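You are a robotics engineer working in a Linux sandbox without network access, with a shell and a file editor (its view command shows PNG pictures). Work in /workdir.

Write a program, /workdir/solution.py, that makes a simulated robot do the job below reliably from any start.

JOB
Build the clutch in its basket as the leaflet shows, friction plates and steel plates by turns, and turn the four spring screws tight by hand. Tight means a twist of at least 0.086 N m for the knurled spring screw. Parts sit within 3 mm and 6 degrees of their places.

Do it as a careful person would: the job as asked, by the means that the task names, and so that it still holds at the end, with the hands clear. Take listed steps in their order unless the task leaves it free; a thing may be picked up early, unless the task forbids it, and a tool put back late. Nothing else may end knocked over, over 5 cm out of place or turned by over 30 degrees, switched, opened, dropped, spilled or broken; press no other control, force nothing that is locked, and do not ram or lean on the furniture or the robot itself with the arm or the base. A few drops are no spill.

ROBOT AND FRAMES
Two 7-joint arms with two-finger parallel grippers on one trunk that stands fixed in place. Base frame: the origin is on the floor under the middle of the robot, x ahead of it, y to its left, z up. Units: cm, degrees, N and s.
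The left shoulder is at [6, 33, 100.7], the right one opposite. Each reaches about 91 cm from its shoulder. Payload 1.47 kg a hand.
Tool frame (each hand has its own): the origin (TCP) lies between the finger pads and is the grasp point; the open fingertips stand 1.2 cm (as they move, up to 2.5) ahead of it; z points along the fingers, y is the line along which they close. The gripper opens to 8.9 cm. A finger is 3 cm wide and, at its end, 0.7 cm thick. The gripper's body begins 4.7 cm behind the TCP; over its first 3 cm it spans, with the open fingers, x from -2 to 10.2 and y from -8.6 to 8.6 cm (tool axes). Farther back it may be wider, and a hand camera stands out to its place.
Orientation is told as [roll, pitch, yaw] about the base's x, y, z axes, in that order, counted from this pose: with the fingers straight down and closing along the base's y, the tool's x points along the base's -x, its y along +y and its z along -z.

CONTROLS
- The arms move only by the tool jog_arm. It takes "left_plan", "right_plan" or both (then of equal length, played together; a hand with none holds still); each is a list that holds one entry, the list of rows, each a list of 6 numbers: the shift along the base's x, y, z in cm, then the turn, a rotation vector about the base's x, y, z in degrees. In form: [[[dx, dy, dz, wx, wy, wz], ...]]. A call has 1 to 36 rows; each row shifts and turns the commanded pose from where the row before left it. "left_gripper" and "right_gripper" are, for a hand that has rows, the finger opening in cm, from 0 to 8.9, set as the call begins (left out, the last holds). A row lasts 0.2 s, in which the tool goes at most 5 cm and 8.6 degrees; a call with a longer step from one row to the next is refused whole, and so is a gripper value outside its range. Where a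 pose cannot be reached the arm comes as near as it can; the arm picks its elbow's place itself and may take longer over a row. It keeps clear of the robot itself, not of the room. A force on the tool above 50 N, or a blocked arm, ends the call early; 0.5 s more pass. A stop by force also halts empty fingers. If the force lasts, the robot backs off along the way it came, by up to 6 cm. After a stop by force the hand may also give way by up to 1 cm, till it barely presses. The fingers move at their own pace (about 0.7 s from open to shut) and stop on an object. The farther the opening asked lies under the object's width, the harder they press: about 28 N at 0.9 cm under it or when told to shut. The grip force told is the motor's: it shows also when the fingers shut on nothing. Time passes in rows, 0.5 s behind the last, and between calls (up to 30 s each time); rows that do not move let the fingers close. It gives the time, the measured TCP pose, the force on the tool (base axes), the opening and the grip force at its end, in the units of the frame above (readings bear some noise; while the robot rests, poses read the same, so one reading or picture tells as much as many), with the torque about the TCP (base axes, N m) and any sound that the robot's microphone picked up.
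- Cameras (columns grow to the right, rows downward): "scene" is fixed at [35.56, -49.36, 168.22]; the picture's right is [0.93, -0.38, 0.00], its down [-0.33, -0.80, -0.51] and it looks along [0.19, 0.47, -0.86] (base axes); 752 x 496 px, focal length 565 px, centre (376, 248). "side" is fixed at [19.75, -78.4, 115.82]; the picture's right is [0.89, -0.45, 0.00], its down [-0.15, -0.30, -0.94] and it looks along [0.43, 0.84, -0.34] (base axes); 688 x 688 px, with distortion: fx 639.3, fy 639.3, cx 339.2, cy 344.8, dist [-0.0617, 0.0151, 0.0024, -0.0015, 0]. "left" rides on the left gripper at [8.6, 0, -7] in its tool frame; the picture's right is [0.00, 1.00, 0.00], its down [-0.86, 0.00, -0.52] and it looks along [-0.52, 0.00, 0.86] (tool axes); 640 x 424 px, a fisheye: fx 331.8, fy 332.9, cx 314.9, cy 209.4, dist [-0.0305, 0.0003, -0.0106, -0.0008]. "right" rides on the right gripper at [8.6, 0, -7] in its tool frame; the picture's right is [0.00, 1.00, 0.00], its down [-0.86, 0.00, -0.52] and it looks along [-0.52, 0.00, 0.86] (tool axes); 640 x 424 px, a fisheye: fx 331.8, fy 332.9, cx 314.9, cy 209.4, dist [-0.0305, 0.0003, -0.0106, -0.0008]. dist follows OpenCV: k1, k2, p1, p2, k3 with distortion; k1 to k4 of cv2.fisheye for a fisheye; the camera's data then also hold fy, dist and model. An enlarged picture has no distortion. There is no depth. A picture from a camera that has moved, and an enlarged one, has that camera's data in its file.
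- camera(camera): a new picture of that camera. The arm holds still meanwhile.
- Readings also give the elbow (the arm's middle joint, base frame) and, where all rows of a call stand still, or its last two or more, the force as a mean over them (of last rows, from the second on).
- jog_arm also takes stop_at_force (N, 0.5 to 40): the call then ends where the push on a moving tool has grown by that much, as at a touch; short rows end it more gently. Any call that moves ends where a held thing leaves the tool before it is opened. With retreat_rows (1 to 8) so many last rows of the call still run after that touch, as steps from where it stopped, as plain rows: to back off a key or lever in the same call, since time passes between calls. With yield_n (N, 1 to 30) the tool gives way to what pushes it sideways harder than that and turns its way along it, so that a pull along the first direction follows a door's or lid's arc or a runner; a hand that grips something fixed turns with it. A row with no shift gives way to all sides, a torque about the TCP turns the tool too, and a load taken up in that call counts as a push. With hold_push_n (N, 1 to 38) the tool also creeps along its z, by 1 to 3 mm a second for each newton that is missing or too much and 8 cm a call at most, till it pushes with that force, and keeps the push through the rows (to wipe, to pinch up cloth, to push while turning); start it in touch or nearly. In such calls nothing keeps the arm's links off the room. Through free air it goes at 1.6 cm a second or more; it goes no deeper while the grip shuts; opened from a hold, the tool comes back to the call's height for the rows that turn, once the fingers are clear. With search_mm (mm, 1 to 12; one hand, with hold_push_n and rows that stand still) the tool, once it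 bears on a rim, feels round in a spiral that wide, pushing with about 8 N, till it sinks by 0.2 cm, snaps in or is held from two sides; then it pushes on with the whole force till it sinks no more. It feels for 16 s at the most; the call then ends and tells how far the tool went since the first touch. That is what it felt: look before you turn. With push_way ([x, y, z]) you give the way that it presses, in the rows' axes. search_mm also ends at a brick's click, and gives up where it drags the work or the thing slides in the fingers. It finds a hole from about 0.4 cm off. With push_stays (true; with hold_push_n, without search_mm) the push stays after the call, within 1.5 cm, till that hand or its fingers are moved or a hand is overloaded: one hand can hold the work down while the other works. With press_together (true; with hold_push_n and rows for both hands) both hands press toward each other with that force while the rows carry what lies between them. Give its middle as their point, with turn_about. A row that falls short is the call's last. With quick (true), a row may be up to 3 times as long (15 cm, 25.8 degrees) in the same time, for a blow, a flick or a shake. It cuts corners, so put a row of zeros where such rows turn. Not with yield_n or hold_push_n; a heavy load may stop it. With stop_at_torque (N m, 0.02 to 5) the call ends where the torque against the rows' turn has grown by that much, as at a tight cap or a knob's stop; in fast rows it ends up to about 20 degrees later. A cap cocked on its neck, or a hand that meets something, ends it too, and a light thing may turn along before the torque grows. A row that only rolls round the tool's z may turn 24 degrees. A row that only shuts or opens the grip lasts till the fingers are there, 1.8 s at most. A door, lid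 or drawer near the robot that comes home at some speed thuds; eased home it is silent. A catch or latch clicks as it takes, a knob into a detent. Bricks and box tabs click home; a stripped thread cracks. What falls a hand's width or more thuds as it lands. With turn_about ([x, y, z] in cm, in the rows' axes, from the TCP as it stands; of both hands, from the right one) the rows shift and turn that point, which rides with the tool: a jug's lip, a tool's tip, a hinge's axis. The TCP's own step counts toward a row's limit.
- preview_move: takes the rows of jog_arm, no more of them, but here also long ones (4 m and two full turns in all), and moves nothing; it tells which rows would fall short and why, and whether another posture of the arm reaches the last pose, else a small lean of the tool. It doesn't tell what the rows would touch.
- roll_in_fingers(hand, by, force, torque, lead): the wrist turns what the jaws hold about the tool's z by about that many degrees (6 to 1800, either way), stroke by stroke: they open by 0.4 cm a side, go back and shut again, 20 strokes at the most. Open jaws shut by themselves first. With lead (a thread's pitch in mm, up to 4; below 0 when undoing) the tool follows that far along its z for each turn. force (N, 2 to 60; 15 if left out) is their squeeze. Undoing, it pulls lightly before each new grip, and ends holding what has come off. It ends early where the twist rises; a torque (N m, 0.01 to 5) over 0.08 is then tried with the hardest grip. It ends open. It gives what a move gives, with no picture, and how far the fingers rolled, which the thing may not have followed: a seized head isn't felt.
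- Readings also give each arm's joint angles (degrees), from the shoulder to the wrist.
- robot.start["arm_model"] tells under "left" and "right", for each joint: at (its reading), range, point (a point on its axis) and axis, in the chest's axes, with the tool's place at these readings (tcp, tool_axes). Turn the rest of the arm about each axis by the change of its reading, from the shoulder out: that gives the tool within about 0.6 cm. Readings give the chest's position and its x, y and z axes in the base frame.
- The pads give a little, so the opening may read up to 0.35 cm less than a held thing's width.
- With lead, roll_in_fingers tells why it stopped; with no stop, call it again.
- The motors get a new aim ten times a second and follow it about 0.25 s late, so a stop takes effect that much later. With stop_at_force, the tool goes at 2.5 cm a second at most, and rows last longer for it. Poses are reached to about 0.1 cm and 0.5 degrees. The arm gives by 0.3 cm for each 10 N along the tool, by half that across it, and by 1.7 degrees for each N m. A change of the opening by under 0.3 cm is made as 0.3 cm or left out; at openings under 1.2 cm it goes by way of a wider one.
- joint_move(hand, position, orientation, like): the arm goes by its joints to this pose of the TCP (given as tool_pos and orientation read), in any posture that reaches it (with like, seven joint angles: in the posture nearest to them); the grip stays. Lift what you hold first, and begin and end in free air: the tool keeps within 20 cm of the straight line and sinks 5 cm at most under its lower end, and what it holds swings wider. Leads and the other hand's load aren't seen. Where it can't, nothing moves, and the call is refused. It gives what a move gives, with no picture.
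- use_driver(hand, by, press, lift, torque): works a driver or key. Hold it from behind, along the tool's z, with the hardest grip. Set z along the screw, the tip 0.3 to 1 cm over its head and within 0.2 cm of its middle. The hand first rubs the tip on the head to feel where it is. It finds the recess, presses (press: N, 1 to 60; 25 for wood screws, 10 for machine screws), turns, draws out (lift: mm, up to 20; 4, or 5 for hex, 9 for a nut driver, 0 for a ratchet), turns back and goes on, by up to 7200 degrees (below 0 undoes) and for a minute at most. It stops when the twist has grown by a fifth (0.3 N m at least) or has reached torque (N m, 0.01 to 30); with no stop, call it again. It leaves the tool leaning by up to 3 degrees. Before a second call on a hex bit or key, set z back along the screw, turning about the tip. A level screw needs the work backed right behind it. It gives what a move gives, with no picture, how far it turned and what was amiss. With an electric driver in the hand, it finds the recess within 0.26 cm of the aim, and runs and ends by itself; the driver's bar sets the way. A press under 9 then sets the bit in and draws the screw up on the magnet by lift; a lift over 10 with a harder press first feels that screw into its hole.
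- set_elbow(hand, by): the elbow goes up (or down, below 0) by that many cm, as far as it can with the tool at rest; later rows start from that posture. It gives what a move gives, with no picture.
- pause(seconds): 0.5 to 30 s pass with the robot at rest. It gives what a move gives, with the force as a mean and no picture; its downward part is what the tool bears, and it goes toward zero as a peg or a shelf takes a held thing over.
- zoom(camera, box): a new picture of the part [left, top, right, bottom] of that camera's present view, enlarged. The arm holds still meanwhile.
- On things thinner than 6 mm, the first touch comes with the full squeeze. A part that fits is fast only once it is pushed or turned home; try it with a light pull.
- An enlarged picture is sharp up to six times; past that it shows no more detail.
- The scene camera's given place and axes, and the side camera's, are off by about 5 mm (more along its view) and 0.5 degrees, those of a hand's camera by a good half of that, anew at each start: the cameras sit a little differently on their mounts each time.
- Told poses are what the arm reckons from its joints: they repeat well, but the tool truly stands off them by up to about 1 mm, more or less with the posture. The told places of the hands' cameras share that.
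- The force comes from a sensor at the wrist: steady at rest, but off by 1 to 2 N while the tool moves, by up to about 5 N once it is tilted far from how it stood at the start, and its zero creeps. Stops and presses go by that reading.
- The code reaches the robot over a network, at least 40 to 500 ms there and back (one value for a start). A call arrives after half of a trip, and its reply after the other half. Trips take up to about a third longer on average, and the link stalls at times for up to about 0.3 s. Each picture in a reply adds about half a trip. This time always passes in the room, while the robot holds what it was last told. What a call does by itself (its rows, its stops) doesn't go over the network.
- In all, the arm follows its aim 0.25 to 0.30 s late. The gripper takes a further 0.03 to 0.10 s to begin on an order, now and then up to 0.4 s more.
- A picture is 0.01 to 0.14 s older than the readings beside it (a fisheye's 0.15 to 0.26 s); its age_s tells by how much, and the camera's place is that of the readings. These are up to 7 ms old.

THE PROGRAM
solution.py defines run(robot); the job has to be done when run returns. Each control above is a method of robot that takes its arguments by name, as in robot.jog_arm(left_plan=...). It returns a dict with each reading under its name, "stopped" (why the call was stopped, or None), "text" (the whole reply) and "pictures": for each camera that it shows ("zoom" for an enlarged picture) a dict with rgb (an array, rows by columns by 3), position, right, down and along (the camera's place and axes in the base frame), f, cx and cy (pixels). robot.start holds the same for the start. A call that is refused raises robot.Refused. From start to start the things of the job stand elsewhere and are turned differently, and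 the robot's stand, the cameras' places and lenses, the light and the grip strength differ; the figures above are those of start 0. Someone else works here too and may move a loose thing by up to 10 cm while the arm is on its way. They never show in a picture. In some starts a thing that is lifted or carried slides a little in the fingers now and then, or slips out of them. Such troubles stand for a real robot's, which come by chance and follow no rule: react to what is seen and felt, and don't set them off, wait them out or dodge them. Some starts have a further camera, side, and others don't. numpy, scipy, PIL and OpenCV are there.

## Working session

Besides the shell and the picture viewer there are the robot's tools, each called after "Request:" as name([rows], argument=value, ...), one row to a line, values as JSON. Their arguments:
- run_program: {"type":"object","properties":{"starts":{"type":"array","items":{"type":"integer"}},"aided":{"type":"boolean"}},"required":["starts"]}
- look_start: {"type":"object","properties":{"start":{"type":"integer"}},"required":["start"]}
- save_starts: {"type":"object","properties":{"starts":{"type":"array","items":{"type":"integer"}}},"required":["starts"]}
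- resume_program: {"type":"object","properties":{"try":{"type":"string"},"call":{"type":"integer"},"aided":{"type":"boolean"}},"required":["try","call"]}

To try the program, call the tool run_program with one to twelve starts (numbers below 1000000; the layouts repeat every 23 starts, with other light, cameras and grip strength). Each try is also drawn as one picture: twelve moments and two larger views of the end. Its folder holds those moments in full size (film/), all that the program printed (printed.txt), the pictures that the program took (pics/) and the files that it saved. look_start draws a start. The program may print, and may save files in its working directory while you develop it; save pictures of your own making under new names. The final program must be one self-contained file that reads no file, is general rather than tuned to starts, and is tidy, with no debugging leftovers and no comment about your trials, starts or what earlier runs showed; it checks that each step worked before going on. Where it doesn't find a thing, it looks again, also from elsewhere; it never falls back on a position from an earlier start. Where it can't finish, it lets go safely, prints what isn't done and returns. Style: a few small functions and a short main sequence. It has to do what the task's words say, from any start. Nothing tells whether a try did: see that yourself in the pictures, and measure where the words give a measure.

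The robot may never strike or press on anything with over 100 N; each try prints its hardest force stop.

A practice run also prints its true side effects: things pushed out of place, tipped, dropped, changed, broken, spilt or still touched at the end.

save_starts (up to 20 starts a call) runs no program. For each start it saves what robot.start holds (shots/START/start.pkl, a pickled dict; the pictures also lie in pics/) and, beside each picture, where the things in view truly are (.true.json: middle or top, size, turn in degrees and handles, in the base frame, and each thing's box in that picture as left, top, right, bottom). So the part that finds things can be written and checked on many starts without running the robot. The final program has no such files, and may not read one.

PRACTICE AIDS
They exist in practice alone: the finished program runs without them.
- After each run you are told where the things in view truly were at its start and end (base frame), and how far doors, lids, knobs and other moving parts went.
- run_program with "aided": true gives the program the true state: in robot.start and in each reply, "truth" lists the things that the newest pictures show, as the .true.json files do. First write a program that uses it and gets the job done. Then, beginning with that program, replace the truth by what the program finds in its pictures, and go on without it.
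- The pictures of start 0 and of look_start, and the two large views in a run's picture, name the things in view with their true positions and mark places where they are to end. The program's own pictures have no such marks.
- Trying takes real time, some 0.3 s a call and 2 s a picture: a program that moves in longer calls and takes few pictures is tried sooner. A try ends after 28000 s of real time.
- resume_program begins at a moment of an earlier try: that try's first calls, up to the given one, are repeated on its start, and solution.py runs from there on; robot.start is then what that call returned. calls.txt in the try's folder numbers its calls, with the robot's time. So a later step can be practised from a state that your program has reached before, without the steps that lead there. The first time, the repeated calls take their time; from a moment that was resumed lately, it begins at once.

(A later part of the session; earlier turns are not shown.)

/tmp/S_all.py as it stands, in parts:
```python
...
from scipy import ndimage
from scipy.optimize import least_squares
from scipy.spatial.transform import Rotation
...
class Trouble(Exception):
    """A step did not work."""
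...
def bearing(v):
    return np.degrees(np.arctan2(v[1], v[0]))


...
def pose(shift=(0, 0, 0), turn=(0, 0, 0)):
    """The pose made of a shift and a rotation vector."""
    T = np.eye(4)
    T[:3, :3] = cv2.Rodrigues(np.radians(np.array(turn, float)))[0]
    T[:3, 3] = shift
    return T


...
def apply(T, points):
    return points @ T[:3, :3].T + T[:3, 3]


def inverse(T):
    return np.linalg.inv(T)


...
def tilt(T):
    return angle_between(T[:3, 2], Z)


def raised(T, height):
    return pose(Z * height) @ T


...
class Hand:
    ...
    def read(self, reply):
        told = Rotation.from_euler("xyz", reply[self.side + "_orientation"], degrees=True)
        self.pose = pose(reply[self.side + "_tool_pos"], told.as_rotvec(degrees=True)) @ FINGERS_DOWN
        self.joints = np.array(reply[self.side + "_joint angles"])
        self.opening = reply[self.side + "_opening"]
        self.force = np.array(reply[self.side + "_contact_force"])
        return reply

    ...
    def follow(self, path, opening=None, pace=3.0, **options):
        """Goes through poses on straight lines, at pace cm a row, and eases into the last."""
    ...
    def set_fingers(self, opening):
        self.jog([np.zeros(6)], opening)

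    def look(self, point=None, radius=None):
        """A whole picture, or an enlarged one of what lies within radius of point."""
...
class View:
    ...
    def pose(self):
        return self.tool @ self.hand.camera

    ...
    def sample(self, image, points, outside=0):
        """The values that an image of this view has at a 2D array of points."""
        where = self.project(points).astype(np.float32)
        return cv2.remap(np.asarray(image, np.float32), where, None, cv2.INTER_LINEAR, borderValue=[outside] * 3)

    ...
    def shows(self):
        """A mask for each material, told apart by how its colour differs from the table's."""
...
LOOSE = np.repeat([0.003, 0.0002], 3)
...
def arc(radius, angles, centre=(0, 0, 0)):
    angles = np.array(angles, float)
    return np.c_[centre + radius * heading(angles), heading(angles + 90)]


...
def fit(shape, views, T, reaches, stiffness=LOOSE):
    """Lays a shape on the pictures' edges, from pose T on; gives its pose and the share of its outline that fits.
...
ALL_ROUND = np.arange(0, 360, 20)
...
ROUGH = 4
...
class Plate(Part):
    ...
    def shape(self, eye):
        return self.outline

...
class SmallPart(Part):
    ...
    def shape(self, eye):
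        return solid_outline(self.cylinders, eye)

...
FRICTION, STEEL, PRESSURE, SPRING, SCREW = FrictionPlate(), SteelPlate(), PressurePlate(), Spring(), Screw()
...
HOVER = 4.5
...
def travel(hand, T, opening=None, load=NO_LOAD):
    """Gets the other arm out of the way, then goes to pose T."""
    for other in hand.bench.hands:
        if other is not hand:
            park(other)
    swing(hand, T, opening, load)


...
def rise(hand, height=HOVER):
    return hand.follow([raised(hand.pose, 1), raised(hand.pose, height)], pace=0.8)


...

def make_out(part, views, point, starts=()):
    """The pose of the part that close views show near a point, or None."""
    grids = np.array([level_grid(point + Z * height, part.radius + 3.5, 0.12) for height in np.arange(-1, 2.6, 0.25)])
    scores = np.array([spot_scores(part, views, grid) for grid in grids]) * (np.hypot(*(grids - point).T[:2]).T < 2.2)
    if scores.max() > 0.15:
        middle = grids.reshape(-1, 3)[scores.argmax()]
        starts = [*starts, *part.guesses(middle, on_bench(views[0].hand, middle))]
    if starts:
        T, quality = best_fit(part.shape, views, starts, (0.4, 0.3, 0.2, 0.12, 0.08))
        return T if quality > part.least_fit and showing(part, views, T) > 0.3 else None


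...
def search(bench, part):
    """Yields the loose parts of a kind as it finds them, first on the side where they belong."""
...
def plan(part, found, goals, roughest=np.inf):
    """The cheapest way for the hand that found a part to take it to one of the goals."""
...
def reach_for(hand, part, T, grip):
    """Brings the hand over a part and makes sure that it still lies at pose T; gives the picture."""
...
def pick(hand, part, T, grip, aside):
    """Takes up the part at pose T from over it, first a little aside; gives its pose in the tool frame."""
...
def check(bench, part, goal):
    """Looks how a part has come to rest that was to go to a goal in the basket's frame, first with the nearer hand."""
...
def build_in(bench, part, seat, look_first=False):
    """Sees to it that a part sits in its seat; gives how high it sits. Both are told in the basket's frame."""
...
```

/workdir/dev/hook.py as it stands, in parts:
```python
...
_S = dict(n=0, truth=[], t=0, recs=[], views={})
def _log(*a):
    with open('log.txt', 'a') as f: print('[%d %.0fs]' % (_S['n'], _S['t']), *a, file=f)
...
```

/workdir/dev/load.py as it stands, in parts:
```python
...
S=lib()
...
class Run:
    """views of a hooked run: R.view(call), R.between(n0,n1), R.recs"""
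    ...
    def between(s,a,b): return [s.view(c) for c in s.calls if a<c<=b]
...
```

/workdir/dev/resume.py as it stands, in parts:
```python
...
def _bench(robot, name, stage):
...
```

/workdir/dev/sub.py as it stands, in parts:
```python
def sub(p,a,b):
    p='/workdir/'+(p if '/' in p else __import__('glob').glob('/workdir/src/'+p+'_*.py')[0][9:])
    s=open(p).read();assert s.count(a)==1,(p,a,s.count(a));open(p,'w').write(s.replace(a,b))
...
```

```bash
cd /workdir; cat dev/hook.py dev/load.py dev/resume.py dev/summ.py dev/build.sh dev/py; dev/py dev/summ.py 034 9 190
```

```text
# ======== dev hook
import pickle as _pk, time as _time, traceback as _tb
np.set_printoptions(precision=2, suppress=True, linewidth=170)
_S = dict(n=0, truth=[], t=0, recs=[], views={})
def _log(*a):
    with open('log.txt', 'a') as f: print('[%d %.0fs]' % (_S['n'], _S['t']), *a, file=f)
class _Robot:
    def __init__(s, r): s.r = r; s.start = r.start; s.Refused = r.Refused
    def __getattr__(s, name):
        def call(**kw):
            _S['n'] += 1
            try: rep = getattr(s.r, name)(**kw)
            except s.r.Refused as e: _log('REFUSED', name, e); raise
            _S['t'] = rep.get('time', _S['t'])
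            if rep.get('truth'): _S['truth'] = rep['truth']
            extra = [l[:230] for l in rep['text'].split('\n') if not l.startswith(('left_', 'right_', 'time', 'chest')) and 'joints allow' not in l]
            if name not in ('zoom', 'camera', 'set_elbow') and (rep['stopped'] or name != 'jog_arm' or extra): _log('  ', name, extra)
            return rep
        return call
def _near(p, word):
    c = [t for t in _S['truth'] if word in t['name'] and ('screw' not in t['name'] or word == 'screw') and 'block' not in t['name'] and 'centre' in t]
    if not c: return ''
    t = min(c, key=lambda t: np.linalg.norm(np.array(t['centre']) - p))
    return 'err %s true tilt %s' % (p - t['centre'], t.get('tilt'))
_C = {'friction plate': -.15, 'steel plate': -.1, 'pressure plate': .3, 'spring': 0, 'screw': -.2}
def _desc(part, T):
    c = apply(T, Z * _C[part.name]); return '%s tilt %.0f %s' % (c, tilt(T), _near(c, part.name))
_vi = View.__init__
def _view_init(s, picture, hand):
    _vi(s, picture, hand); s.call = _S['n']
    if picture is not hand.robot.start['pictures'][hand.side]: _S['views'][s.call] = dict(side=hand.side, tool=s.tool, opening=s.opening, picture={k: v for k, v in picture.items() if k != 'rgb'}, truth=_S['truth'])
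View.__init__ = _view_init
def _wrap(name, after):
    f = globals()[name]
    def g(*a, **k):
        t0 = _time.process_time(); n0 = _S['n']
        try: r = f(*a, **k)
        except Trouble as e: _log(name, 'TROUBLE', e); _S['recs'].append((name + '!', n0, _S['n'], [x for x in a if isinstance(x, np.ndarray)])); raise
        after(r, _time.process_time() - t0, n0, *a, **k); return r
    globals()[name] = g
_q = []
_wrap('fit', lambda r, dt, n0, *a, **k: _q.append(r[1]))
def _best():
    q = max(_q, default=0); s = _sh[-1] if _sh else -1; _q.clear(); _sh.clear(); return 'q%.2f s%.2f' % (q, s)
_sh = []
_wrap('showing', lambda r, *a, **k: _sh.append(r))
def _ins(r, dt, n0, hand, part, point, *a, **k):
    _log('inspect', hand.side[0], part.name, _best(), _desc(part, r.pose) if r else ('NONE at', point), '%.1fs' % dt)
    _S['recs'].append(('inspect', n0, _S['n'], part.name, point, r and r.pose, a, k.get('starts')))
_wrap('inspect', _ins)
def _ref(r, dt, n0, hand, part, held):
    if not isinstance(part, SmallPart): _log('  refit', _best(), 'moved', step_between(held, r), _desc(part, hand.pose @ r)); _S['recs'].append(('refit', n0, _S['n'], part.name, hand.pose @ held, hand.pose @ r))
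_wrap('refit', _ref)
def _rf(r, dt, n0, hand, part, T, grip): _log('  reach_for', _best(), _desc(part, T), 'out', way_out(part, T, r)); _S['recs'].append(('reach', n0, _S['n'], part.name, T, grip.pose))
_wrap('reach_for', _rf)
_wrap('pick', lambda *a, **k: None); _wrap('place', lambda *a, **k: None); _wrap('put_back', lambda *a, **k: _log('put_back')); _wrap('choose', lambda *a, **k: None)
def _plan(r, dt, n0, part, found, goals, roughest=None):
    if r.hand is None: _log('plan', found.hand.side[0], 'none', 'direct' if roughest else 'relay', '%.1fs' % dt); return
    _log('plan', r.hand.side[0], 'total %.1f grip %.1f crowd %.1f w%.2f lean %.0f goal %s' % (r.cost, r.grip.cost, crowding(found, surroundings(part, found), r.pose @ r.grip.pose, r.grip.width + part.approach), r.grip.width, angle_between(r.grip.pose[:3, 2], -Z), r.goal[:3, 3]), '%.1fs' % dt)
_wrap('plan', _plan)
def _rt(r, dt, n0, hand, goal, opening, load):
    if len(load) and r:
        P = np.array([apply(inverse(hand.basket) @ T, load.mean(0)) for T in r]); _log('  carry from', P[0], 'min', P.min(0), 'max', P.max(0), 'rows', len(P), 'first out', np.argmax(P[:, 0] < -15))
_wrap('route', _rt)
_wrap('lower', lambda r, dt, n0, hand, *a, **k: _log('  lower off %.2f' % r, 'F', hand.force, 'j', hand.joints.round()))
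def _cal(r, dt, n0, hand, views, guess):
    _log('calibrate', hand.side, r, len(views), hand.basket[:3, 3], hand.camera[:3, 3], np.round(sorted(_q)[::-1][:40:4], 2)); _q.clear(); _S[hand.side] = dict(camera=hand.camera, basket=hand.basket, colour=hand.table_colour); _S['bench'] = hand.bench
_wrap('calibrate', _cal)
def _sw(r, dt, n0, hand, T, *a, **k):
    e = step_between(hand.pose, T)
    if abs(e / np.repeat([.15, .7], 3)).max() > 1: _log('  swing miss', hand.side[0], e, hand.joints.round())
_wrap('swing', _sw)
_wrap('candidates', lambda r, dt, n0, part, view: _log('candidates', part.name, [p[:2].round().tolist() for p in r[:5]]))
_run = run
def run(robot):
    try: _run(_Robot(robot))
    except Exception: _log(_tb.format_exc()); print(_tb.format_exc()[-100:])
    _pk.dump(dict(recs=_S['recs'], views=_S['views'], left=_S.get('left'), right=_S.get('right'), leaflet=_S['bench'].leaflet if 'bench' in _S else None, model={k: v for k, v in robot.start.items() if k != 'pictures'}), open('recs.pkl', 'wb'))
import pickle,sys,glob,types,numpy as np
sys.path.insert(0,'/workdir/dev')
def lib():
    src=''.join(open(f).read() for f in sorted(glob.glob('/workdir/src/*.py')))
    m=types.ModuleType('S');open('/tmp/S_all.py','w').write(src);exec(compile(src,'/tmp/S_all.py','exec'),m.__dict__);return m
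S=lib()
class FakeRobot:
    def __init__(s,start): s.start=start
    class Refused(Exception): pass
BENCH=S.Bench()
def load(i):
    d=pickle.load(open(f'/workdir/keep/data/{i}.pkl','rb'))
    r=FakeRobot(d['start']);H={k:S.Hand(r,k,BENCH) for k in('left','right')};V=[]
    for v in d['views']:
        h=H[v['side']];h.pose=v['tool'];h.opening=v['opening'];w=S.View(v['picture'],h);w.tag=v['tag'];w.info=v['info'];w.side=v['side'];V.append(w)
    return d,H,V
PAL={'table':(40,60,140),'dark':(255,0,255),'gold':(255,255,0),'flat':(160,130,90),'red':(255,0,0),'lining':(0,200,0),'steel':(230,230,230)}
def classes(v):
    im=np.zeros_like(v.rgb)
    for k,c in PAL.items(): im[v.shows[k]]=c
    return im
np.set_printoptions(precision=2,suppress=True,linewidth=170)
import cv2
TR={0:(64,4),6:(64,-1),7:(44,9),13:(64,14),16:(64,4),20:(39,14)}
def cal(i):
    d,H,V=load(i)
    for k in H: S.calibrate(H[k],[v for v in V if v.side==k and v.tag=='basket'],S.pose([*TR[i],74]))
    return d,H,V
def draw(v,P,scale=1.5,col=(0,255,0)):
    im=cv2.resize((255*(v.rgb/255)**.7).astype('uint8'),None,fx=scale,fy=scale,interpolation=cv2.INTER_CUBIC)
    for u in (v.project(P)+.5)*scale-.5: cv2.circle(im,(int(u[0]*8),int(u[1]*8)),8,col,-1,cv2.LINE_AA,3)
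    return im
def rimpts(rims,T): return S.apply(T,np.vstack([S.arc(r,np.arange(0,360,10),S.Z*z)[:,:3] for z,r in rims]))
from PIL import Image
import os
class Run:
    """views of a hooked run: R.view(call), R.between(n0,n1), R.recs"""
    def __init__(s,name):
        s.dir=name if os.path.isdir(name) else '/workdir/runs/'+name
        d=s.d=pickle.load(open(s.dir+'/recs.pkl','rb'));s.recs=d['recs']
        import json
        st=dict(d['model']);st['pictures']={k:dict(json.load(open(f'{s.dir}/pics/000_{k}.json')),rgb=np.array(Image.open(f'{s.dir}/pics/000_{k}.png').convert('RGB'))) for k in('left','right')}
        s.bench=S.Bench();s.robot=FakeRobot(st);s.H={k:S.Hand(s.robot,k,s.bench) for k in('left','right')};s.bench.hands=list(s.H.values())
        if d['leaflet'] is not None: s.bench.leaflet=d['leaflet']
        for k,h in s.H.items():
            if d[k]: h.camera,h.basket=d[k].get('camera',h.camera),d[k]['basket']
        s.calls=sorted(c for c in d['views'] if c>0);s.files=dict(zip(s.calls,[f for f in sorted(glob.glob(s.dir+'/pics/*.png'),key=lambda f:int(os.path.basename(f).split('_')[0])) if '/000_' not in f]))
    def view(s,c):
        v=s.d['views'][c];h=s.H[v['side']];h.pose,h.opening=v['tool'],v['opening']
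        w=S.View(dict(v['picture'],rgb=np.array(Image.open(s.files[c]).convert('RGB'))),h);w.call=c;return w
    def between(s,a,b): return [s.view(c) for c in s.calls if a<c<=b]
PARTS={p.name:p for p in (S.FRICTION,S.STEEL,S.PRESSURE,S.SPRING,S.SCREW)}
def show(v,part,T,scale=1,col=(0,255,0)): return draw(v,S.apply(T,part.shape(S.apply(S.inverse(T),v.pose[:3,3]))[:,:3]),scale,col)

# ======== dev: rebuild the program's state from a hooked run
def _bench(robot, name, stage):
    import json, types
    from PIL import Image
    D = '/workdir/keep/runs/' + name
    d = _pk.load(open(D + '/recs.pkl', 'rb')); now = robot.start
    st = dict(d['model']); st['pictures'] = {k: dict(json.load(open(f'{D}/pics/000_{k}.json')), rgb=np.array(Image.open(f'{D}/pics/000_{k}.png').convert('RGB'))) for k in ('left', 'right')}
    robot.start = st; bench = Bench(); bench.hands = [Hand(robot, k, bench) for k in ('left', 'right')]
    rep = robot.pause(seconds=0.5); bench.leaflet = d['leaflet']; _S['bench'] = bench
    for h in bench.hands: h.camera, h.basket = d[h.side]['camera'], d[h.side]['basket']; h.read(rep); _S[h.side] = d[h.side]
    if stage >= 1: bench.add([0 * Z], 5.8, 5.6); bench.add([0 * Z], 1.1, 6.85)
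    if stage >= 2: bench.add(POSTS, .9, 7.85)
    for p in POSTS[:max(0, stage - 2)]: bench.add([p], 1, 9)
    import shutil, os
    return bench
"""summ.py PREFIX: anomalies in the logs of runs/PREFIX_start*"""
import sys,glob,re,numpy as np
for d in sorted(glob.glob(f'/workdir/runs/{sys.argv[1]}_start*'),key=lambda d:int(d.split('start')[-1])):
    L=open(d+'/log.txt').read().split('\n');out=[];n=dict(plan=0,none=0)
    for l in L:
        if ' plan ' in l: n['plan']+=1
        if 'NONE' in l: n['none']+=1
        bad=any(w in l for w in('TROUBLE','REFUSED','Traceback','Error','Trouble','swing miss','left the tool','first touch','False','blocked','fell short','could not'))
        m=re.search(r'lower off ([\d.]+)',l)
        if m and float(m[1])>.25: bad=True
        m=re.search(r'err \[([^\]]*)\]',l)
        if m:
            e=np.array(m[1].split(),float)
            if np.hypot(*e[:2])>.2 or abs(e[2])>.36: bad=True
        if 'jog_arm [' in l and 'changed by as much' not in l: bad=True
        if 'roll_in' in l and 'stopped' in l and 'rose' not in l: bad=True
        if bad: out.append(re.sub(r'; the commanded pose[^\'"]*','',l)[:int(sys.argv[3]) if len(sys.argv)>3 else 170])
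    print('==',d.split('/')[-1],n,L[-2][:14]); print('\n'.join(out[:int(sys.argv[2]) if len(sys.argv)>2 else 12]))
    import pickle,os
    if os.path.exists(d+'/recs.pkl'):
        V=pickle.load(open(d+'/recs.pkl','rb'))['views'];seen={}
        for c,v in V.items():
            for t in v['truth']:
                if t['name'] in('leaflet','drilled screw block','wooden plate rest'):
                    p=np.array(t['centre']);k=next((k for k in seen if k[0]==t['name'] and np.linalg.norm(seen[k]-p)<(7 if 'rest' in k[0] else 99)),None)
                    if k is None: seen[(t['name'],c,p[0])]=p
                    elif np.linalg.norm(seen[k]-p)>.15: print('MOVED',c,t['name'],(p-seen[k]).round(1));seen[k]=p
#!/bin/bash
# build.sh [extra dev files]: concatenates src (+ hooks) into solution.py
cd /workdir; cat src/*.py "$@" > solution.py; python -m py_compile solution.py && wc -l solution.py
#!/bin/bash
cd /workdir; PYTHONPATH=$PYTHONPATH:/workdir/dev exec python "$@"
== 034_start25 {'plan': 16, 'none': 2} [547 1751s] in
[450 1239s]    jog_arm ['stopped in row 16 (right hand): the held thing left the tool']
[450 1239s] swing TROUBLE the arm was stopped on its way
[450 1239s] place TROUBLE the arm was stopped on its way
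== 034_start28 {'plan': 17, 'none': 2} [560 1858s] in
[502 1563s]    jog_arm ['stopped in row 4 (right hand): the held thing left the tool']
[502 1563s] swing TROUBLE the arm was stopped on its way
[502 1563s] place TROUBLE the arm was stopped on its way
[536 1652s]   lower off 0.26 F [-1.5 -0.9  0.9] j [ 77.  60. -21.  84. -74.  80. 139.]
== 034_start29 {'plan': 6, 'none': 55} [803 1876s] ch
[181 422s]    jog_arm ['stopped in row 11 (left hand): the held thing left the tool']
[181 422s] swing TROUBLE the arm was stopped on its way
[181 422s] place TROUBLE the arm was stopped on its way
[242 563s] choose TROUBLE no pressure plate is to be seen where it can be gripped
[262 611s]   swing miss l [ 0.05  0.19 -0.05  0.38  0.08  0.49] [-13.  27.  34. 115.  13.  20. -17.]
[264 615s]   swing miss l [-0.1  -0.2   0.06 -0.09 -0.1  -0.38] [-8. 22. 11. 94. -7. 37.  4.]
[302 698s] choose TROUBLE no pressure plate is to be seen where it can be gripped
[362 833s] choose TROUBLE no pressure plate is to be seen where it can be gripped
[419 965s] choose TROUBLE no pressure plate is to be seen where it can be gripped
== 034_start30 {'plan': 21, 'none': 7} [648 2360s] in
[260 692s] reach_for TROUBLE the spring has been moved
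[428 1293s]   lower off 0.30 F [-0.3 -0.1  0.9] j [   6.   50.   20.  101.   73.   83. -146.]
[461 1392s]    jog_arm ['stopped in row 6 (right hand): the held thing left the tool']
[461 1392s] swing TROUBLE the arm was stopped on its way
[461 1392s] place TROUBLE the arm was stopped on its way
== 034_start31 {'plan': 16, 'none': 0} [529 1962s] in

== 034_start32 {'plan': 16, 'none': 0} [535 1738s] in

== 034_start33 {'plan': 18, 'none': 2} [549 2055s] in

== 034_start34 {'plan': 17, 'none': 3} [559 1847s] in
[284 613s] reach_for TROUBLE the spring has been moved
== 034_start35 {'plan': 18, 'none': 1} [552 1938s] in
[53 138s]   lower off 2.32 F [ 0.3 -0.1  0.2] j [  6.  29.  16. 102.  -9.  52.  11.]
[110 260s]   refit q0.78 s0.55 moved [ 0.04  0.01 -0.05  0.1   0.37  0.05] [59.11 14.01 83.98] tilt 1 err [ 0.21  0.01 -0.12] true tilt 2
[335 774s]   lower off 0.41 F [ 8.  -1.9 -2.6] j [   8.   69.   22.   69.   84.   73. -137.]
[336 777s]    jog_arm ['the right tool went since the first touch: [0.0, -0.09, -0.55]', 'stopped in row 5 (right hand): it sank and bears again, or is held from two sides']
[409 1122s]   lower off 0.41 F [ 3.2 -3.1 -2.5] j [ 71.  64.  -8.  71. -86.  82. 134.]
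[410 1128s]    jog_arm ['the right tool went since the first touch: [-0.03, -0.04, -0.49]', 'stopped in row 5 (right hand): it sank and bears again, or is held from two sides']
== 034_start45 {'plan': 27, 'none': 5} [684 2302s] in
[169 393s]   lower off 0.36 F [0.5 0.6 0.6] j [ 31.  30. -13. 104.   8.  47.  -1.]
[211 483s] inspect r spring q0.63 s0.66 [60.78 -1.   75.  ] tilt 0 err [-0.12  0.2  -0.1 ] true tilt 0 1.2s
[213 490s]   reach_for q0.73 s0.83 [60.78 -1.   75.  ] tilt 0 err [-0.12  0.2  -0.1 ] true tilt 0 out [0. 0. 0.]
[241 554s] inspect r spring q0.51 s0.37 [60.82 -6.91 75.24] tilt 90 err [-0.28  0.09  0.14] true tilt 0 1.3s
[243 560s]   reach_for q0.51 s0.72 [60.82 -6.91 75.24] tilt 90 err [-0.28  0.09  0.14] true tilt 0 out [0. 0. 0.]
[251 584s]   lower off 1.24 F [ 0.2 -0.4  0.4] j [ 79.  67. -23.  71. -76.  74. 135.]
[252 601s]    jog_arm ['the right tool went since the first touch: [-0.01, 0.07, -0.05]']
[252 601s] place TROUBLE the spring does not go onto its post
[288 699s]   lower off 0.90 F [ 0.1 -0.9  0. ] j [  10.   62.   19.   81.   86.   71. -142.]
```

```bash
cd /workdir; grep -n "pressure\|carry" runs/034_start29/log.txt | cut -c1-220 | head -70
```

```text
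9:[48 127s]   carry from [-7.53 31.79  5.89] min [-7.53  3.09  5.89] max [ 0.79 31.79  9.14] rows 11 first out 0
19:[74 185s]   carry from [ -5.93 -21.14   5.86] min [ -5.93 -21.14   5.86] max [ 0.06 -2.44  8.99] rows 9 first out 0
29:[102 245s]   carry from [ 7.21 15.56  7.65] min [1.65 1.9  7.65] max [ 7.21 15.56 11.84] rows 7 first out 0
39:[128 304s]   carry from [ -7.31 -35.93   5.66] min [ -7.31 -35.93   5.66] max [ 1.22 -3.26  9.05] rows 12 first out 0
49:[154 364s]   carry from [-7.04 17.27  6.66] min [-7.04  1.2   6.66] max [ 0.15 17.27 11.79] rows 13 first out 0
53:[168 394s] candidates pressure plate [[65.0, 28.0]]
54:[174 404s] inspect l pressure plate q1.00 s1.00 [64.61 27.79 76.05] tilt 11 err [ 0.01 -0.01 -0.05] true tilt 11 0.7s
59:[180 418s]   carry from [ 1.76 26.07  5.86] min [1.15 2.81 5.86] max [ 3.38 26.07  9.54] rows 9 first out 0
64:[188 435s] inspect l pressure plate q0.64 s0.09 ('NONE at', array([63.99, -1.02, 79.54])) 1.2s
65:[193 451s] inspect r pressure plate q0.62 s0.10 ('NONE at', array([64.03, -0.92, 79.49])) 1.0s
66:[197 464s] candidates pressure plate [[66.0, 6.0]]
67:[203 475s] inspect l pressure plate q0.41 s-1.00 ('NONE at', array([65.99,  6.48, 76.24])) 0.9s
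68:[205 479s] candidates pressure plate [[66.0, 6.0]]
69:[208 485s] candidates pressure plate [[66.0, 6.0]]
70:[210 490s] candidates pressure plate [[66.0, 7.0]]
71:[216 502s] candidates pressure plate [[66.0, 8.0]]
72:[216 502s] candidates pressure plate [[65.0, 7.0]]
73:[219 512s] candidates pressure plate []
74:[222 517s] candidates pressure plate []
75:[224 522s] candidates pressure plate [[66.0, 8.0], [66.0, 6.0]]
76:[229 534s] inspect r pressure plate q0.39 s-1.00 ('NONE at', array([66.28,  8.33, 75.39])) 0.8s
77:[234 544s] inspect r pressure plate q0.43 s-1.00 ('NONE at', array([65.78,  6.33, 76.19])) 0.8s
78:[237 552s] candidates pressure plate []
79:[242 563s] candidates pressure plate [[66.0, 8.0], [66.0, 6.0]]
80:[242 563s] candidates pressure plate [[66.0, 7.0]]
81:[242 563s] choose TROUBLE no pressure plate is to be seen where it can be gripped
82:[247 574s] inspect r pressure plate q0.62 s0.11 ('NONE at', array([64.03, -0.92, 79.49])) 0.9s
83:[255 594s] inspect l pressure plate q0.61 s0.09 ('NONE at', array([63.99, -1.02, 79.54])) 1.2s
84:[258 600s] candidates pressure plate [[66.0, 6.0]]
86:[263 611s] inspect l pressure plate q0.43 s-1.00 ('NONE at', array([65.99,  6.48, 76.24])) 0.8s
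88:[265 615s] candidates pressure plate [[66.0, 6.0]]
89:[268 621s] candidates pressure plate [[66.0, 6.0]]
90:[270 625s] candidates pressure plate [[66.0, 7.0]]
91:[276 638s] candidates pressure plate [[66.0, 8.0]]
92:[276 638s] candidates pressure plate [[65.0, 7.0]]
93:[279 648s] candidates pressure plate []
94:[282 653s] candidates pressure plate []
95:[284 658s] candidates pressure plate [[67.0, 8.0], [66.0, 6.0]]
96:[289 669s] inspect r pressure plate q0.41 s-1.00 ('NONE at', array([66.53,  8.33, 75.39])) 0.8s
97:[294 680s] inspect r pressure plate q0.39 s-1.00 ('NONE at', array([65.78,  6.33, 76.19])) 0.8s
98:[297 687s] candidates pressure plate []
99:[302 698s] candidates pressure plate [[66.0, 8.0], [66.0, 6.0]]
100:[302 698s] candidates pressure plate [[66.0, 7.0]]
101:[302 698s] choose TROUBLE no pressure plate is to be seen where it can be gripped
102:[307 708s] inspect r pressure plate q0.61 s0.10 ('NONE at', array([64.03, -0.92, 79.49])) 0.8s
103:[314 728s] inspect l pressure plate q0.64 s0.09 ('NONE at', array([63.99, -1.02, 79.54])) 1.1s
104:[317 734s] candidates pressure plate [[66.0, 6.0]]
105:[322 744s] inspect l pressure plate q0.42 s-1.00 ('NONE at', array([65.99,  6.48, 76.24])) 0.7s
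106:[324 748s] candidates pressure plate [[65.0, 6.0]]
107:[327 754s] candidates pressure plate [[66.0, 6.0]]
108:[329 759s] candidates pressure plate [[66.0, 7.0]]
109:[335 772s] candidates pressure plate [[66.0, 8.0]]
110:[335 772s] candidates pressure plate [[65.0, 7.0]]
111:[339 782s] candidates pressure plate []
112:[342 788s] candidates pressure plate []
113:[344 792s] candidates pressure plate [[66.0, 8.0], [66.0, 6.0]]
114:[349 804s] inspect r pressure plate q0.41 s-1.00 ('NONE at', array([66.28,  8.33, 75.39])) 0.7s
115:[353 814s] inspect r pressure plate q0.39 s-1.00 ('NONE at', array([65.53,  6.33, 76.19])) 0.8s
116:[356 821s] candidates pressure plate []
117:[362 833s] candidates pressure plate [[66.0, 8.0], [66.0, 6.0]]
118:[362 833s] candidates pressure plate [[66.0, 7.0]]
119:[362 833s] choose TROUBLE no pressure plate is to be seen where it can be gripped
120:[367 843s] inspect r pressure plate q0.64 s0.10 ('NONE at', array([64.03, -0.92, 79.49])) 0.8s
121:[374 863s] inspect l pressure plate q0.65 s0.09 ('NONE at', array([63.99, -1.02, 79.54])) 1.1s
122:[377 869s] candidates pressure plate [[66.0, 6.0]]
123:[383 880s] inspect l pressure plate q0.41 s-1.00 ('NONE at', array([65.99,  6.48, 76.24])) 0.8s
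124:[385 885s] candidates pressure plate [[66.0, 6.0]]
125:[388 890s] candidates pressure plate [[66.0, 6.0]]
126:[390 895s] candidates pressure plate [[66.0, 7.0]]
127:[396 908s] candidates pressure plate [[66.0, 8.0]]
```

```bash
cd /workdir; cat > /tmp/a.py <<'E'
from load import *
R=Run('keep/runs/034_start29')
vs=R.between(196,203)
for v in vs: print(v.call,v.rgb.shape)
print([ (t['name'],t.get('centre'),t.get('tilt'),{k:w for k,w in t.items() if k not in('name','centre','box')}) for t in R.d['views'][vs[1].call]['truth'] if 'pressure' in t['name']])
ims=[cv2.resize(v.rgb,(int(v.rgb.shape[1]*450/v.rgb.shape[0]),450)) for v in vs[:3]]
Image.fromarray(np.hstack(ims)).save('/tmp/o.png')
E
dev/py /tmp/a.py; grep -h "carry" runs/034_*/log.txt | awk '{print}' | sed 's/.*min//' | sort -k1.3 | awk '{print $1,$2}' | tr -d '[' | awk '{print int($1)}' | sort -n | uniq -c
```

```text
197 (424, 640, 3)
200 (640, 640, 3)
203 (640, 640, 3)
[('red pressure plate', [66.0, 7.8, 78.0], 36, {'size': [10.9, 10.9, 2.1], 'yaw': -179.0, 'tilt': 36, 'foot_top_z': [73.0, 83.1]})]
      1 -18
      1 -15
      1 -14
      1 -13
      1 -11
      3 -10
      6 -9
     15 -8
      8 -7
      7 -6
      8 -5
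      2 -4
      6 -3
      5 -2
     10 -1
     25 0
     23 1
      8 2
     16 3
      1 4
      1 12
```

View /tmp/o.png

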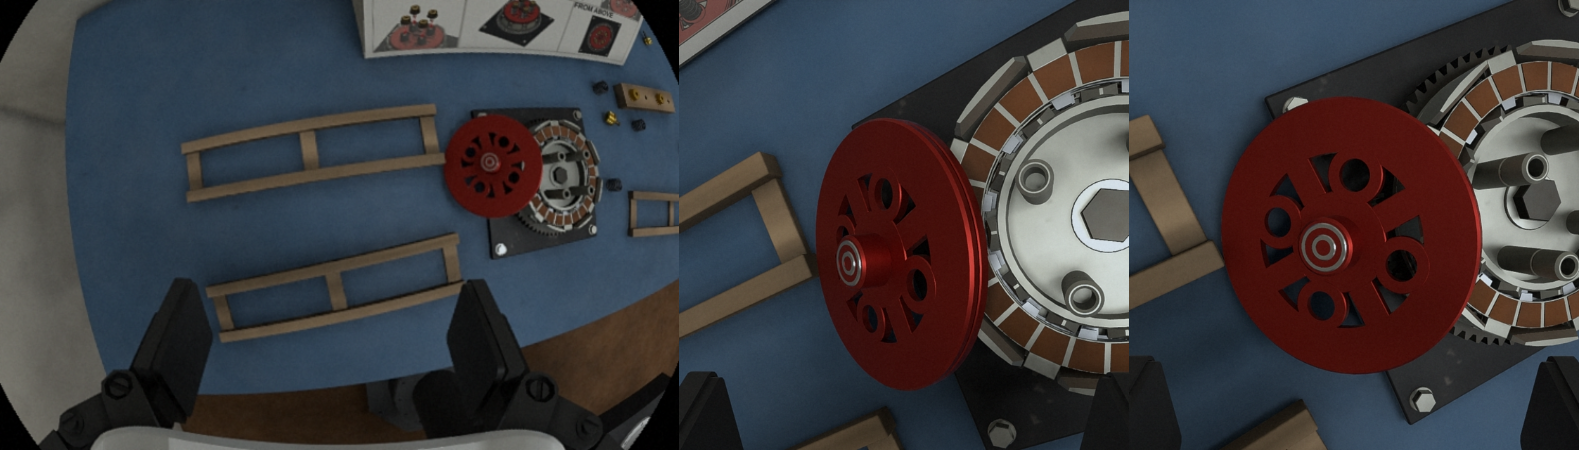

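```bash
cd /workdir; cat > /tmp/a.py <<'E'
import glob,re,collections
C=collections.Counter();N=0
for d in sorted(glob.glob('runs/0[23]*_start*')):
    try: L=open(d+'/log.txt').read().split('\n')
    except: continue
    N+=1;last=None
    for i,l in enumerate(L):
        if 'reach_for q' in l or ' inspect ' in l:
            m=re.search(r'inspect . (\w+ ?\w*) q',l)
            if m: last=m[1]
        if 'left the tool' in l:
            C[last]+=1
            if 'plate' in last:
                nxt=[x for x in L[i:i+25] if 'inspect' in x and 'NONE' not in x][:1]
                print(d[5:],last,l[:50],'->',nxt[0][12:130] if nxt else None)
print(N,C)
E
python /tmp/a.py
```

```text
028_start14 pressure plate [191 492s]    jog_arm ['stopped in row 8 (left han -> nspect l pressure plate q0.98 s1.00 [67.52 17.28 76.23] tilt 4 err [ 0.02 -0.02  0.03] true tilt 4 0.7s
028_start20 pressure plate [197 498s]    jog_arm ['stopped in row 9 (left han -> nspect l pressure plate q0.99 s1.00 [45.93 53.44 76.18] tilt 6 err [ 0.03  0.04 -0.12] true tilt 6 0.7s
033_start39 pressure plate [188 409s]    jog_arm ['stopped in row 6 (left han -> nspect l pressure plate q1.00 s1.00 [64.59 31.09 76.09] tilt 12 err [-0.01 -0.01 -0.11] true tilt 12 0.8s
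034_start29 pressure plate [181 422s]    jog_arm ['stopped in row 11 (left ha -> None
59 Counter({'screw': 12, 'pressure plate': 4, 'spring': 3})
```

```bash
cd /workdir; python -c "import scipy;print(scipy.__version__)"; cat dev/sub.py; cat > /tmp/e.py <<'E'
from sub import *
sub('a','from scipy.optimize import least_squares','from scipy.optimize import differential_evolution, least_squares')
sub('h','''def make_out(part, views, point, starts=()):
    """The pose of the part that close views show near a point, or None."""
''','''def slanting(part, views, point):
    """The pose near a point, at any slant, in which a plate's band shows its material and its surround does not."""
    band, surround = (np.vstack([arc(radius, ALL_ROUND)[:, :3] for radius in radii])
                      for radii in (part.band, part.band[1] + np.array([0.5, 1.2])))
    masks = [cv2.GaussianBlur(np.float32(view.shows[part.material]), (0, 0), 4) for view in views]

    def misfit(x):
        turns = Rotation.from_rotvec(x[3:].T @ [X, Y], degrees=True).as_matrix()
        return sum(sign * view.sample(mask, point + x[:3].T[:, None] + points @ turns.transpose(0, 2, 1)).mean(1)
                   for view, mask in zip(views, masks) for sign, points in ((-1, band), (1, surround)))

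    x = differential_evolution(misfit, [(-4, 4), (-4, 4), (-3, 5), (-60, 60), (-60, 60)], popsize=60, maxiter=60,
                               tol=0.001, seed=0, polish=False, updating="deferred", vectorized=True).x
    return pose(point + x[:3], x[3:] @ [X, Y])


def make_out(part, views, point, starts=()):
    """The pose of the part that close views show near a point, or None."""
    if part is PRESSURE:
        leaning = slanting(part, views, point)
        starts = [*starts, *((leaning @ pose(turn=Z * yaw), LOOSE) for yaw in range(0, part.period, 10))]
''')
E
dev/py /tmp/e.py; cat > /tmp/a.py <<'E'
from load import *
import time
for name in ['keep/runs/034_start29','runs/034_start25','runs/034_start31','runs/034_start33']:
  R=Run(name);k=0
  for r in R.recs:
    if r[0]=='inspect' and r[3]=='pressure plate' and k<7:
        k+=1
        vs=[v for v in R.between(r[1],r[2]) if v.picture.get('model')!='fisheye'][:2]
        if not vs: continue
        t=time.time();L=S.slanting(S.PRESSURE,vs,r[4]);t1=time.time()-t
        T=S.make_out(S.PRESSURE,vs,r[4])
        tr=[(t['centre'],t.get('tilt')) for t in R.d['views'][vs[0].call]['truth'] if 'pressure' in t['name']]
        print(name[-7:],r[1],r[4],'DE',L[:3,3],'%.0f'%S.tilt(L),'%.1fs'%t1,None if T is None else (S.apply(T,S.Z*.3),round(S.tilt(T)),round(S.fit(S.PRESSURE.shape,vs,T,(.08,))[1],2)),tr)
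E
dev/py /tmp/a.py
```

```text
1.16.1
def sub(p,a,b):
    p='/workdir/'+(p if '/' in p else __import__('glob').glob('/workdir/src/'+p+'_*.py')[0][9:])
    s=open(p).read();assert s.count(a)==1,(p,a,s.count(a));open(p,'w').write(s.replace(a,b))
def swap(p,name,text):
    """replace top-level def/class `name` by text"""
    import re
    p=__import__('glob').glob('/workdir/src/'+p+'_*.py')[0];s=open(p).read()
    m=re.search(r'^(def|class) '+name+r'\b.*?(?=^\S|\Z)',s,re.S|re.M) ;a=m.start();n=re.search(r'^\S',s[a+1:].split('\n',1)[1],re.M)
    b=len(s) if n is None else a+1+len(s[a+1:].split('\n',1)[0])+1+n.start()
    open(p,'w').write(s[:a]+(text.strip('\n')+'\n\n\n' if text.strip() else '')+s[b:])
start29 168 [64.99 27.98 75.44] DE [64.6  27.8  75.39] 13 0.3s (array([64.61, 27.79, 76.05]), 11, np.float64(1.0)) [([64.6, 27.8, 76.1], 11)]
start29 183 [63.99 -1.02 79.54] DE [65.18  2.83 79.04] 7 0.4s None [([66.0, 7.8, 78.0], 36)]
start29 188 [64.03 -0.92 79.49] DE [66.69  3.07 79.52] 52 0.4s None [([66.0, 7.8, 78.0], 36)]
start29 197 [65.99  6.48 76.24] DE [65.87  7.53 77.37] 34 0.4s (array([66.  ,  7.8 , 78.04]), 36, np.float64(0.93)) [([66.0, 7.8, 78.0], 36)]
start29 224 [66.28  8.33 75.39] DE [65.94  7.63 77.38] 35 0.3s (array([66.  ,  7.95, 77.98]), 36, np.float64(0.94)) [([66.0, 7.8, 78.0], 36)]
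start29 229 [65.78  6.33 76.19] DE [65.93  7.64 77.37] 35 0.3s (array([65.99,  7.94, 78.01]), 36, np.float64(0.88)) [([66.0, 7.8, 78.0], 36)]
start29 242 [64.03 -0.92 79.49] DE [65.43  3.08 78.63] 22 0.4s None [([66.0, 7.8, 78.0], 36)]
start25 169 [66.47 31.96 75.41] DE [66.24 31.72 75.68] 1 0.3s (array([66.28, 31.72, 76.41]), 0, np.float64(1.0)) [([66.3, 31.8, 76.4], 0)]
start25 188 [63.97 -1.04 79.51] DE [64.01 -0.97 79.1 ] 1 0.3s (array([64.04, -1.  , 79.8 ]), 0, np.float64(0.94)) [([64.1, -1.0, 79.8], 0)]
start31 170 [69.   42.22 75.48] DE [68.88 42.34 75.22] 10 0.3s (array([68.9 , 42.4 , 75.92]), 9, np.float64(0.99)) [([68.9, 42.4, 75.9], 9)]
start31 189 [64.   -1.03 79.58] DE [63.95 -1.07 79.21] 2 0.3s (array([64.  , -1.09, 79.92]), 0, np.float64(0.93)) [([64.0, -1.1, 79.8], 0)]
start33 172 [70.74 41.72 75.39] DE [70.34 41.57 75.7 ] 3 0.3s (array([70.42, 41.58, 76.43]), 0, np.float64(1.0)) [([70.4, 41.6, 76.4], 0)]
start33 192 [63.99  3.97 79.49] DE [64.01  3.97 79.1 ] 1 0.3s (array([64.04,  3.98, 79.83]), 0, np.float64(0.93)) [([64.1, 4.0, 79.8], 0)]
```

```bash
cd /workdir; cat > /tmp/e.py <<'E'
from sub import *
sub('h','    return pose(point + x[:3], x[3:] @ [X, Y])\n','    return pose(point + x[:3], x[3:] @ [X, Y]) @ pose(Z * part.thickness / 2)\n')
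E
dev/py /tmp/e.py; sed -n 176,188p keep/runs/034_start29/calls.txt | cut -c1-150; cat > /tmp/x.py <<'E'

def _run(robot):
    bench = _bench(robot, '034_start29', 0); seat = pose(Z * 5.5)
    def lay():
        build_in(bench, PRESSURE, seat); _log('BUILT ======', [(t['centre'], t.get('tilt')) for t in _S['truth'] if 'plate' in t['name'] and 'rest' not in t['name']])
    lay()
    for off in [(0.5, 2.5, 0), (-2, 3.5, 0), (-1, 5.5, 0), (-5, 4.5, 0), (2, 9, 0), (-1, -7, 0), (-3, 11, 0), (-8, 1, 0)]:
        found = check(bench, PRESSURE, seat)
        _, hand, T, grip, goal = plan(PRESSURE, found, [(0, T) for T in seat @ PRESSURE.symmetries], ROUGH)
        reach_for(hand, PRESSURE, T, grip); pick(hand, PRESSURE, T, grip, np.zeros(3))
        hand.follow([pose(off) @ hand.pose]); hand.set_fingers(5); rise(hand); hand.look()
        _log('DROPPED ======', off, [(t['centre'], t.get('tilt')) for t in _S['truth'] if 'pressure' in t['name']])
        lay()
E
dev/build.sh dev/hook.py dev/resume.py /tmp/x.py
```

```text
176 409.5 s zoom
177 414.1 s jog_arm
178 415.4 s jog_arm
179 418.4 s jog_arm
180 418.6 s zoom
181 421.9 s jog_arm
182 423.1 s jog_arm
183 426.1 s jog_arm
184 429.5 s jog_arm
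185 429.7 s zoom
186 433.8 s jog_arm
187 435.1 s set_elbow
188 435.3 s zoom
1393 solution.py
```

Request:
resume_program(try="034_start29", call=183, aided=true)

```text
start 29: the program ran to its end; ended at 499 s after 33 calls; force stops 0; side effects: none; picture: runs/035_start29/film.png
truly, at the start (base frame, cm): brown friction plate middle [55.6, 17.7, 75.5], turned -86.0 degrees; plain steel plate middle [56.6, -24.2, 75.5], turned -86.0 degrees; brown friction plate middle [54.5, 33.0, 75.5], turned -68.0 degrees; plain steel plate middle [54.7, -39.1, 75.5], turned -64.0 degrees; brown friction plate middle [70.0, 18.2, 75.5], turned -54.0 degrees; red pressure plate middle [64.6, 27.8, 76.2], turned -159.0 degrees; clutch spring middle [61.8, -13.8, 75.1], turned -106.0 degrees; clutch spring middle [75.4, -14.8, 75.1], turned 56.0 degrees; clutch spring middle [70.1, -22.9, 75.1], turned 12.0 degrees; clutch spring middle [66.1, -39.8, 75.1], turned -37.0 degrees; knurled spring screw middle [74.5, -21.4, 76.0], turned -90.0 degrees; knurled spring screw middle [70.8, -16.1, 75.0], turned 114.0 degrees; knurled spring screw middle [74.5, -30.2, 76.0], turned -90.0 degrees; knurled spring screw middle [87.2, -35.8, 75.0], turned -101.0 degrees; wooden plate rest middle [55.6, -31.7, 74.7], turned -97.0 degrees; wooden plate rest middle [55.0, 25.4, 74.7], turned -86.0 degrees
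truly, at the end (base frame, cm): brown friction plate middle [64.0, -1.0, 78.6], turned -90.0 degrees; plain steel plate middle [64.1, -1.0, 78.0], turned -60.0 degrees; brown friction plate middle [63.9, -1.0, 77.7], turned -90.0 degrees; plain steel plate middle [64.0, -0.9, 78.4], turned -60.0 degrees; brown friction plate middle [64.0, -1.0, 78.2], turned -45.0 degrees; red pressure plate middle [64.0, -1.0, 79.8], turned 90.0 degrees; clutch spring middle [61.8, -13.8, 75.1], turned -106.0 degrees; clutch spring middle [75.4, -14.8, 75.1], turned 56.0 degrees; clutch spring middle [70.1, -22.9, 75.1], turned 12.0 degrees; clutch spring middle [66.1, -39.8, 75.1], turned -37.0 degrees; knurled spring screw middle [74.5, -21.4, 76.0], turned -90.0 degrees; knurled spring screw middle [70.8, -16.1, 75.0], turned 114.0 degrees; knurled spring screw middle [74.5, -30.2, 76.0], turned -90.0 degrees; knurled spring screw middle [87.2, -35.8, 75.0], turned -101.0 degrees; wooden plate rest middle [55.0, 25.4, 74.7], turned -86.0 degrees; wooden plate rest middle [70.0, 26.0, 74.7], turned -90.0 degrees
ch)
                            ^^^^^^^^^
AttributeError: 'NoneType' object has no attribute 'pose'
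```

```bash
cd /workdir; ls runs | tail -3; cut -c1-220 runs/035_start29/log.txt; grep -n "slanting" src/*.py; tail -5 runs/035_start29/calls.txt
```

```text
034_start35
034_start45
035_start29
[1 427s]    pause []
[3 433s] candidates pressure plate [[66.0, 6.0]]
[9 443s] inspect l pressure plate q0.91 s1.00 [65.99  7.8  78.07] tilt 36 err [-0.01  0.    0.07] true tilt 36 1.4s
[9 443s] plan l total 1.5 grip 0.0 crowd 0.0 w2.20 lean 0 goal [0.  0.  6.3] 0.3s
[11 450s]   reach_for q0.92 s0.83 [65.99  7.8  78.07] tilt 36 err [-0.01  0.    0.07] true tilt 36 out [0. 0. 0.]
[12 454s]   lower off 0.09 F [-0.3  0.6  3.9] j [ 1. 51. 14. 76. 28. 62. 45.]
[15 458s]   refit q0.86 s0.65 moved [-0.   -0.02 -0.01 -0.45 -0.05 -0.18] [65.92  7.81 82.59] tilt 37 err [0.02 0.01 0.09] true tilt 36
[15 458s]   carry from [1.19 7.36 7.47] min [-0.22  0.96  7.34] max [1.19 7.36 9.29] rows 9 first out 0
[17 465s]   refit q0.79 s0.83 moved [ 0.   -0.01  0.03 -0.15  0.36 -0.11] [64.02 -1.05 85.11] tilt 1 err [ 0.02 -0.05  0.01] true tilt 1
[19 471s]   lower off 0.04 F [-0.2 -0.3 -1.7] j [ 22.  50.  15.  67. -14.  65.  -8.]
[27 484s] inspect l pressure plate q0.95 s1.00 [64.03 -0.99 79.86] tilt 0 err [0.03 0.01 0.06] true tilt 0 2.0s
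[27 484s] BUILT ====== [([64.0, -1.0, 78.6], 0), ([64.1, -1.0, 78.0], 0), ([63.9, -1.0, 77.7], 0), ([64.0, -0.9, 78.4], 0), ([64.0, -1.0, 78.2], 0), ([64.0, -1.0, 79.8], 0)]
[33 496s] inspect l pressure plate q0.94 s1.00 [64.02 -1.   79.86] tilt 0 err [ 0.02 -0.    0.06] true tilt 0 2.0s
[33 496s] plan l none direct 0.1s
[33 496s] Traceback (most recent call last):
  File "solution.py", line 1362, in run
    try: _run(_Robot(robot))
         ~~~~^^^^^^^^^^^^^^^
  File "solution.py", line 1390, in _run
    reach_for(hand, PRESSURE, T, grip); pick(hand, PRESSURE, T, grip, np.zeros(3))
    ~~~~~~~~~^^^^^^^^^^^^^^^^^^^^^^^^^
  File "solution.py", line 1323, in g
    try: r = f(*a, **k)
             ~^^^^^^^^^
  File "solution.py", line 1078, in reach_for
    travel(hand, raised(T @ grip.pose, HOVER), grip.width + part.approach)
                            ^^^^^^^^^
AttributeError: 'NoneType' object has no attribute 'pose'

src/h_search.py:51:def slanting(part, views, point):
src/h_search.py:70:        leaning = slanting(part, views, point)
212 490.8 s zoom
213 494.9 s jog_arm
214 496.0 s set_elbow
215 496.2 s zoom
216 498.5 s camera
```

```bash
cd /workdir; cat > /tmp/x.py <<'E'

def _run(robot):
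    bench = _bench(robot, '034_start29', 0); seat = pose(Z * 5.5)
    offs = [(0.5, 2.5, 0), (-2, 3.5, 0), (-1, 5.5, 0), (-5, 4.5, 0), (2, 9, 0), (-1, -7, 0), (-3, 11, 0), (-8, 1, 0), (0.3, 1.2, 0), (1, 6.5, 0)]
    global place
    real = place
    def fake(hand, part, held, goal):
        if not offs: return real(hand, part, held, goal)
        off = offs.pop(0)
        travel(hand, raised(hand.basket @ pose(off) @ seat @ pose(turn=Z * bearing(goal[:3, 0])) @ inverse(held), HOVER), load=apply(held, part.hull))
        hand.set_fingers(5); rise(hand); hand.look()
        _log('DROPPED ======', off, [(t['centre'], t.get('tilt')) for t in _S['truth'] if 'pressure' in t['name']])
        raise Trouble('dropped')
    place = fake
    build_in(bench, PRESSURE, seat); _log('BUILT ======', [(t['centre'], t.get('tilt')) for t in _S['truth'] if 'plate' in t['name'] and 'rest' not in t['name']])
E
dev/build.sh dev/hook.py dev/resume.py /tmp/x.py
```

```text
1395 solution.py
```

Request:
resume_program(try="034_start29", call=183, aided=true)

```text
start 29: the program ran to its end; ended at 1462 s after 404 calls; force stops 0; side effects: none; picture: runs/036_start29/film.png
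truly, at the start (base frame, cm): brown friction plate middle [55.6, 17.7, 75.5], turned -86.0 degrees; plain steel plate middle [56.6, -24.2, 75.5], turned -86.0 degrees; brown friction plate middle [54.5, 33.0, 75.5], turned -68.0 degrees; plain steel plate middle [54.7, -39.1, 75.5], turned -64.0 degrees; brown friction plate middle [70.0, 18.2, 75.5], turned -54.0 degrees; red pressure plate middle [64.6, 27.8, 76.2], turned -159.0 degrees; clutch spring middle [61.8, -13.8, 75.1], turned -106.0 degrees; clutch spring middle [75.4, -14.8, 75.1], turned 56.0 degrees; clutch spring middle [70.1, -22.9, 75.1], turned 12.0 degrees; clutch spring middle [66.1, -39.8, 75.1], turned -37.0 degrees; knurled spring screw middle [74.5, -21.4, 76.0], turned -90.0 degrees; knurled spring screw middle [70.8, -16.1, 75.0], turned 114.0 degrees; knurled spring screw middle [74.5, -30.2, 76.0], turned -90.0 degrees; knurled spring screw middle [87.2, -35.8, 75.0], turned -101.0 degrees; wooden plate rest middle [55.6, -31.7, 74.7], turned -97.0 degrees; wooden plate rest middle [55.0, 25.4, 74.7], turned -86.0 degrees
truly, at the end (base frame, cm): brown friction plate middle [64.0, -1.0, 78.6], turned -90.0 degrees; plain steel plate middle [64.1, -1.0, 78.0], turned -60.0 degrees; brown friction plate middle [64.0, -1.0, 77.7], turned -90.0 degrees; plain steel plate middle [64.0, -0.9, 78.4], turned -60.0 degrees; brown friction plate middle [64.0, -1.0, 78.2], turned -45.0 degrees; red pressure plate middle [64.0, -1.0, 79.8], turned 90.0 degrees; clutch spring middle [61.7, -18.8, 75.1], turned -101.0 degrees; clutch spring middle [75.4, -14.8, 75.1], turned 56.0 degrees; clutch spring middle [70.1, -22.9, 75.1], turned 12.0 degrees; clutch spring middle [66.1, -39.8, 75.1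], turned -37.0 degrees; knurled spring screw middle [74.5, -21.4, 76.0], turned -90.0 degrees; knurled spring screw middle [70.8, -16.1, 75.0], turned 114.0 degrees; knurled spring screw middle [74.5, -30.2, 76.0], turned -90.0 degrees; knurled spring screw middle [87.2, -35.8, 75.0], turned -101.0 degrees; leaflet middle [89.4, -2.4, 87.3], turned -90.0 degrees; wooden plate rest middle [70.3, 26.6, 74.7], turned -89.0 degrees
dropped; looking again
dropped; looking again
dropped; looking again
dropped; looking again
dropped; looking again
dropped; looking again
dropped; looking again
dropped; looking again
dropped; looking again
a pose is out of reach; looking again
uble(f"a {part.name} is not in its place")
<run_path>.Trouble: a pressure plate is not in its place
```

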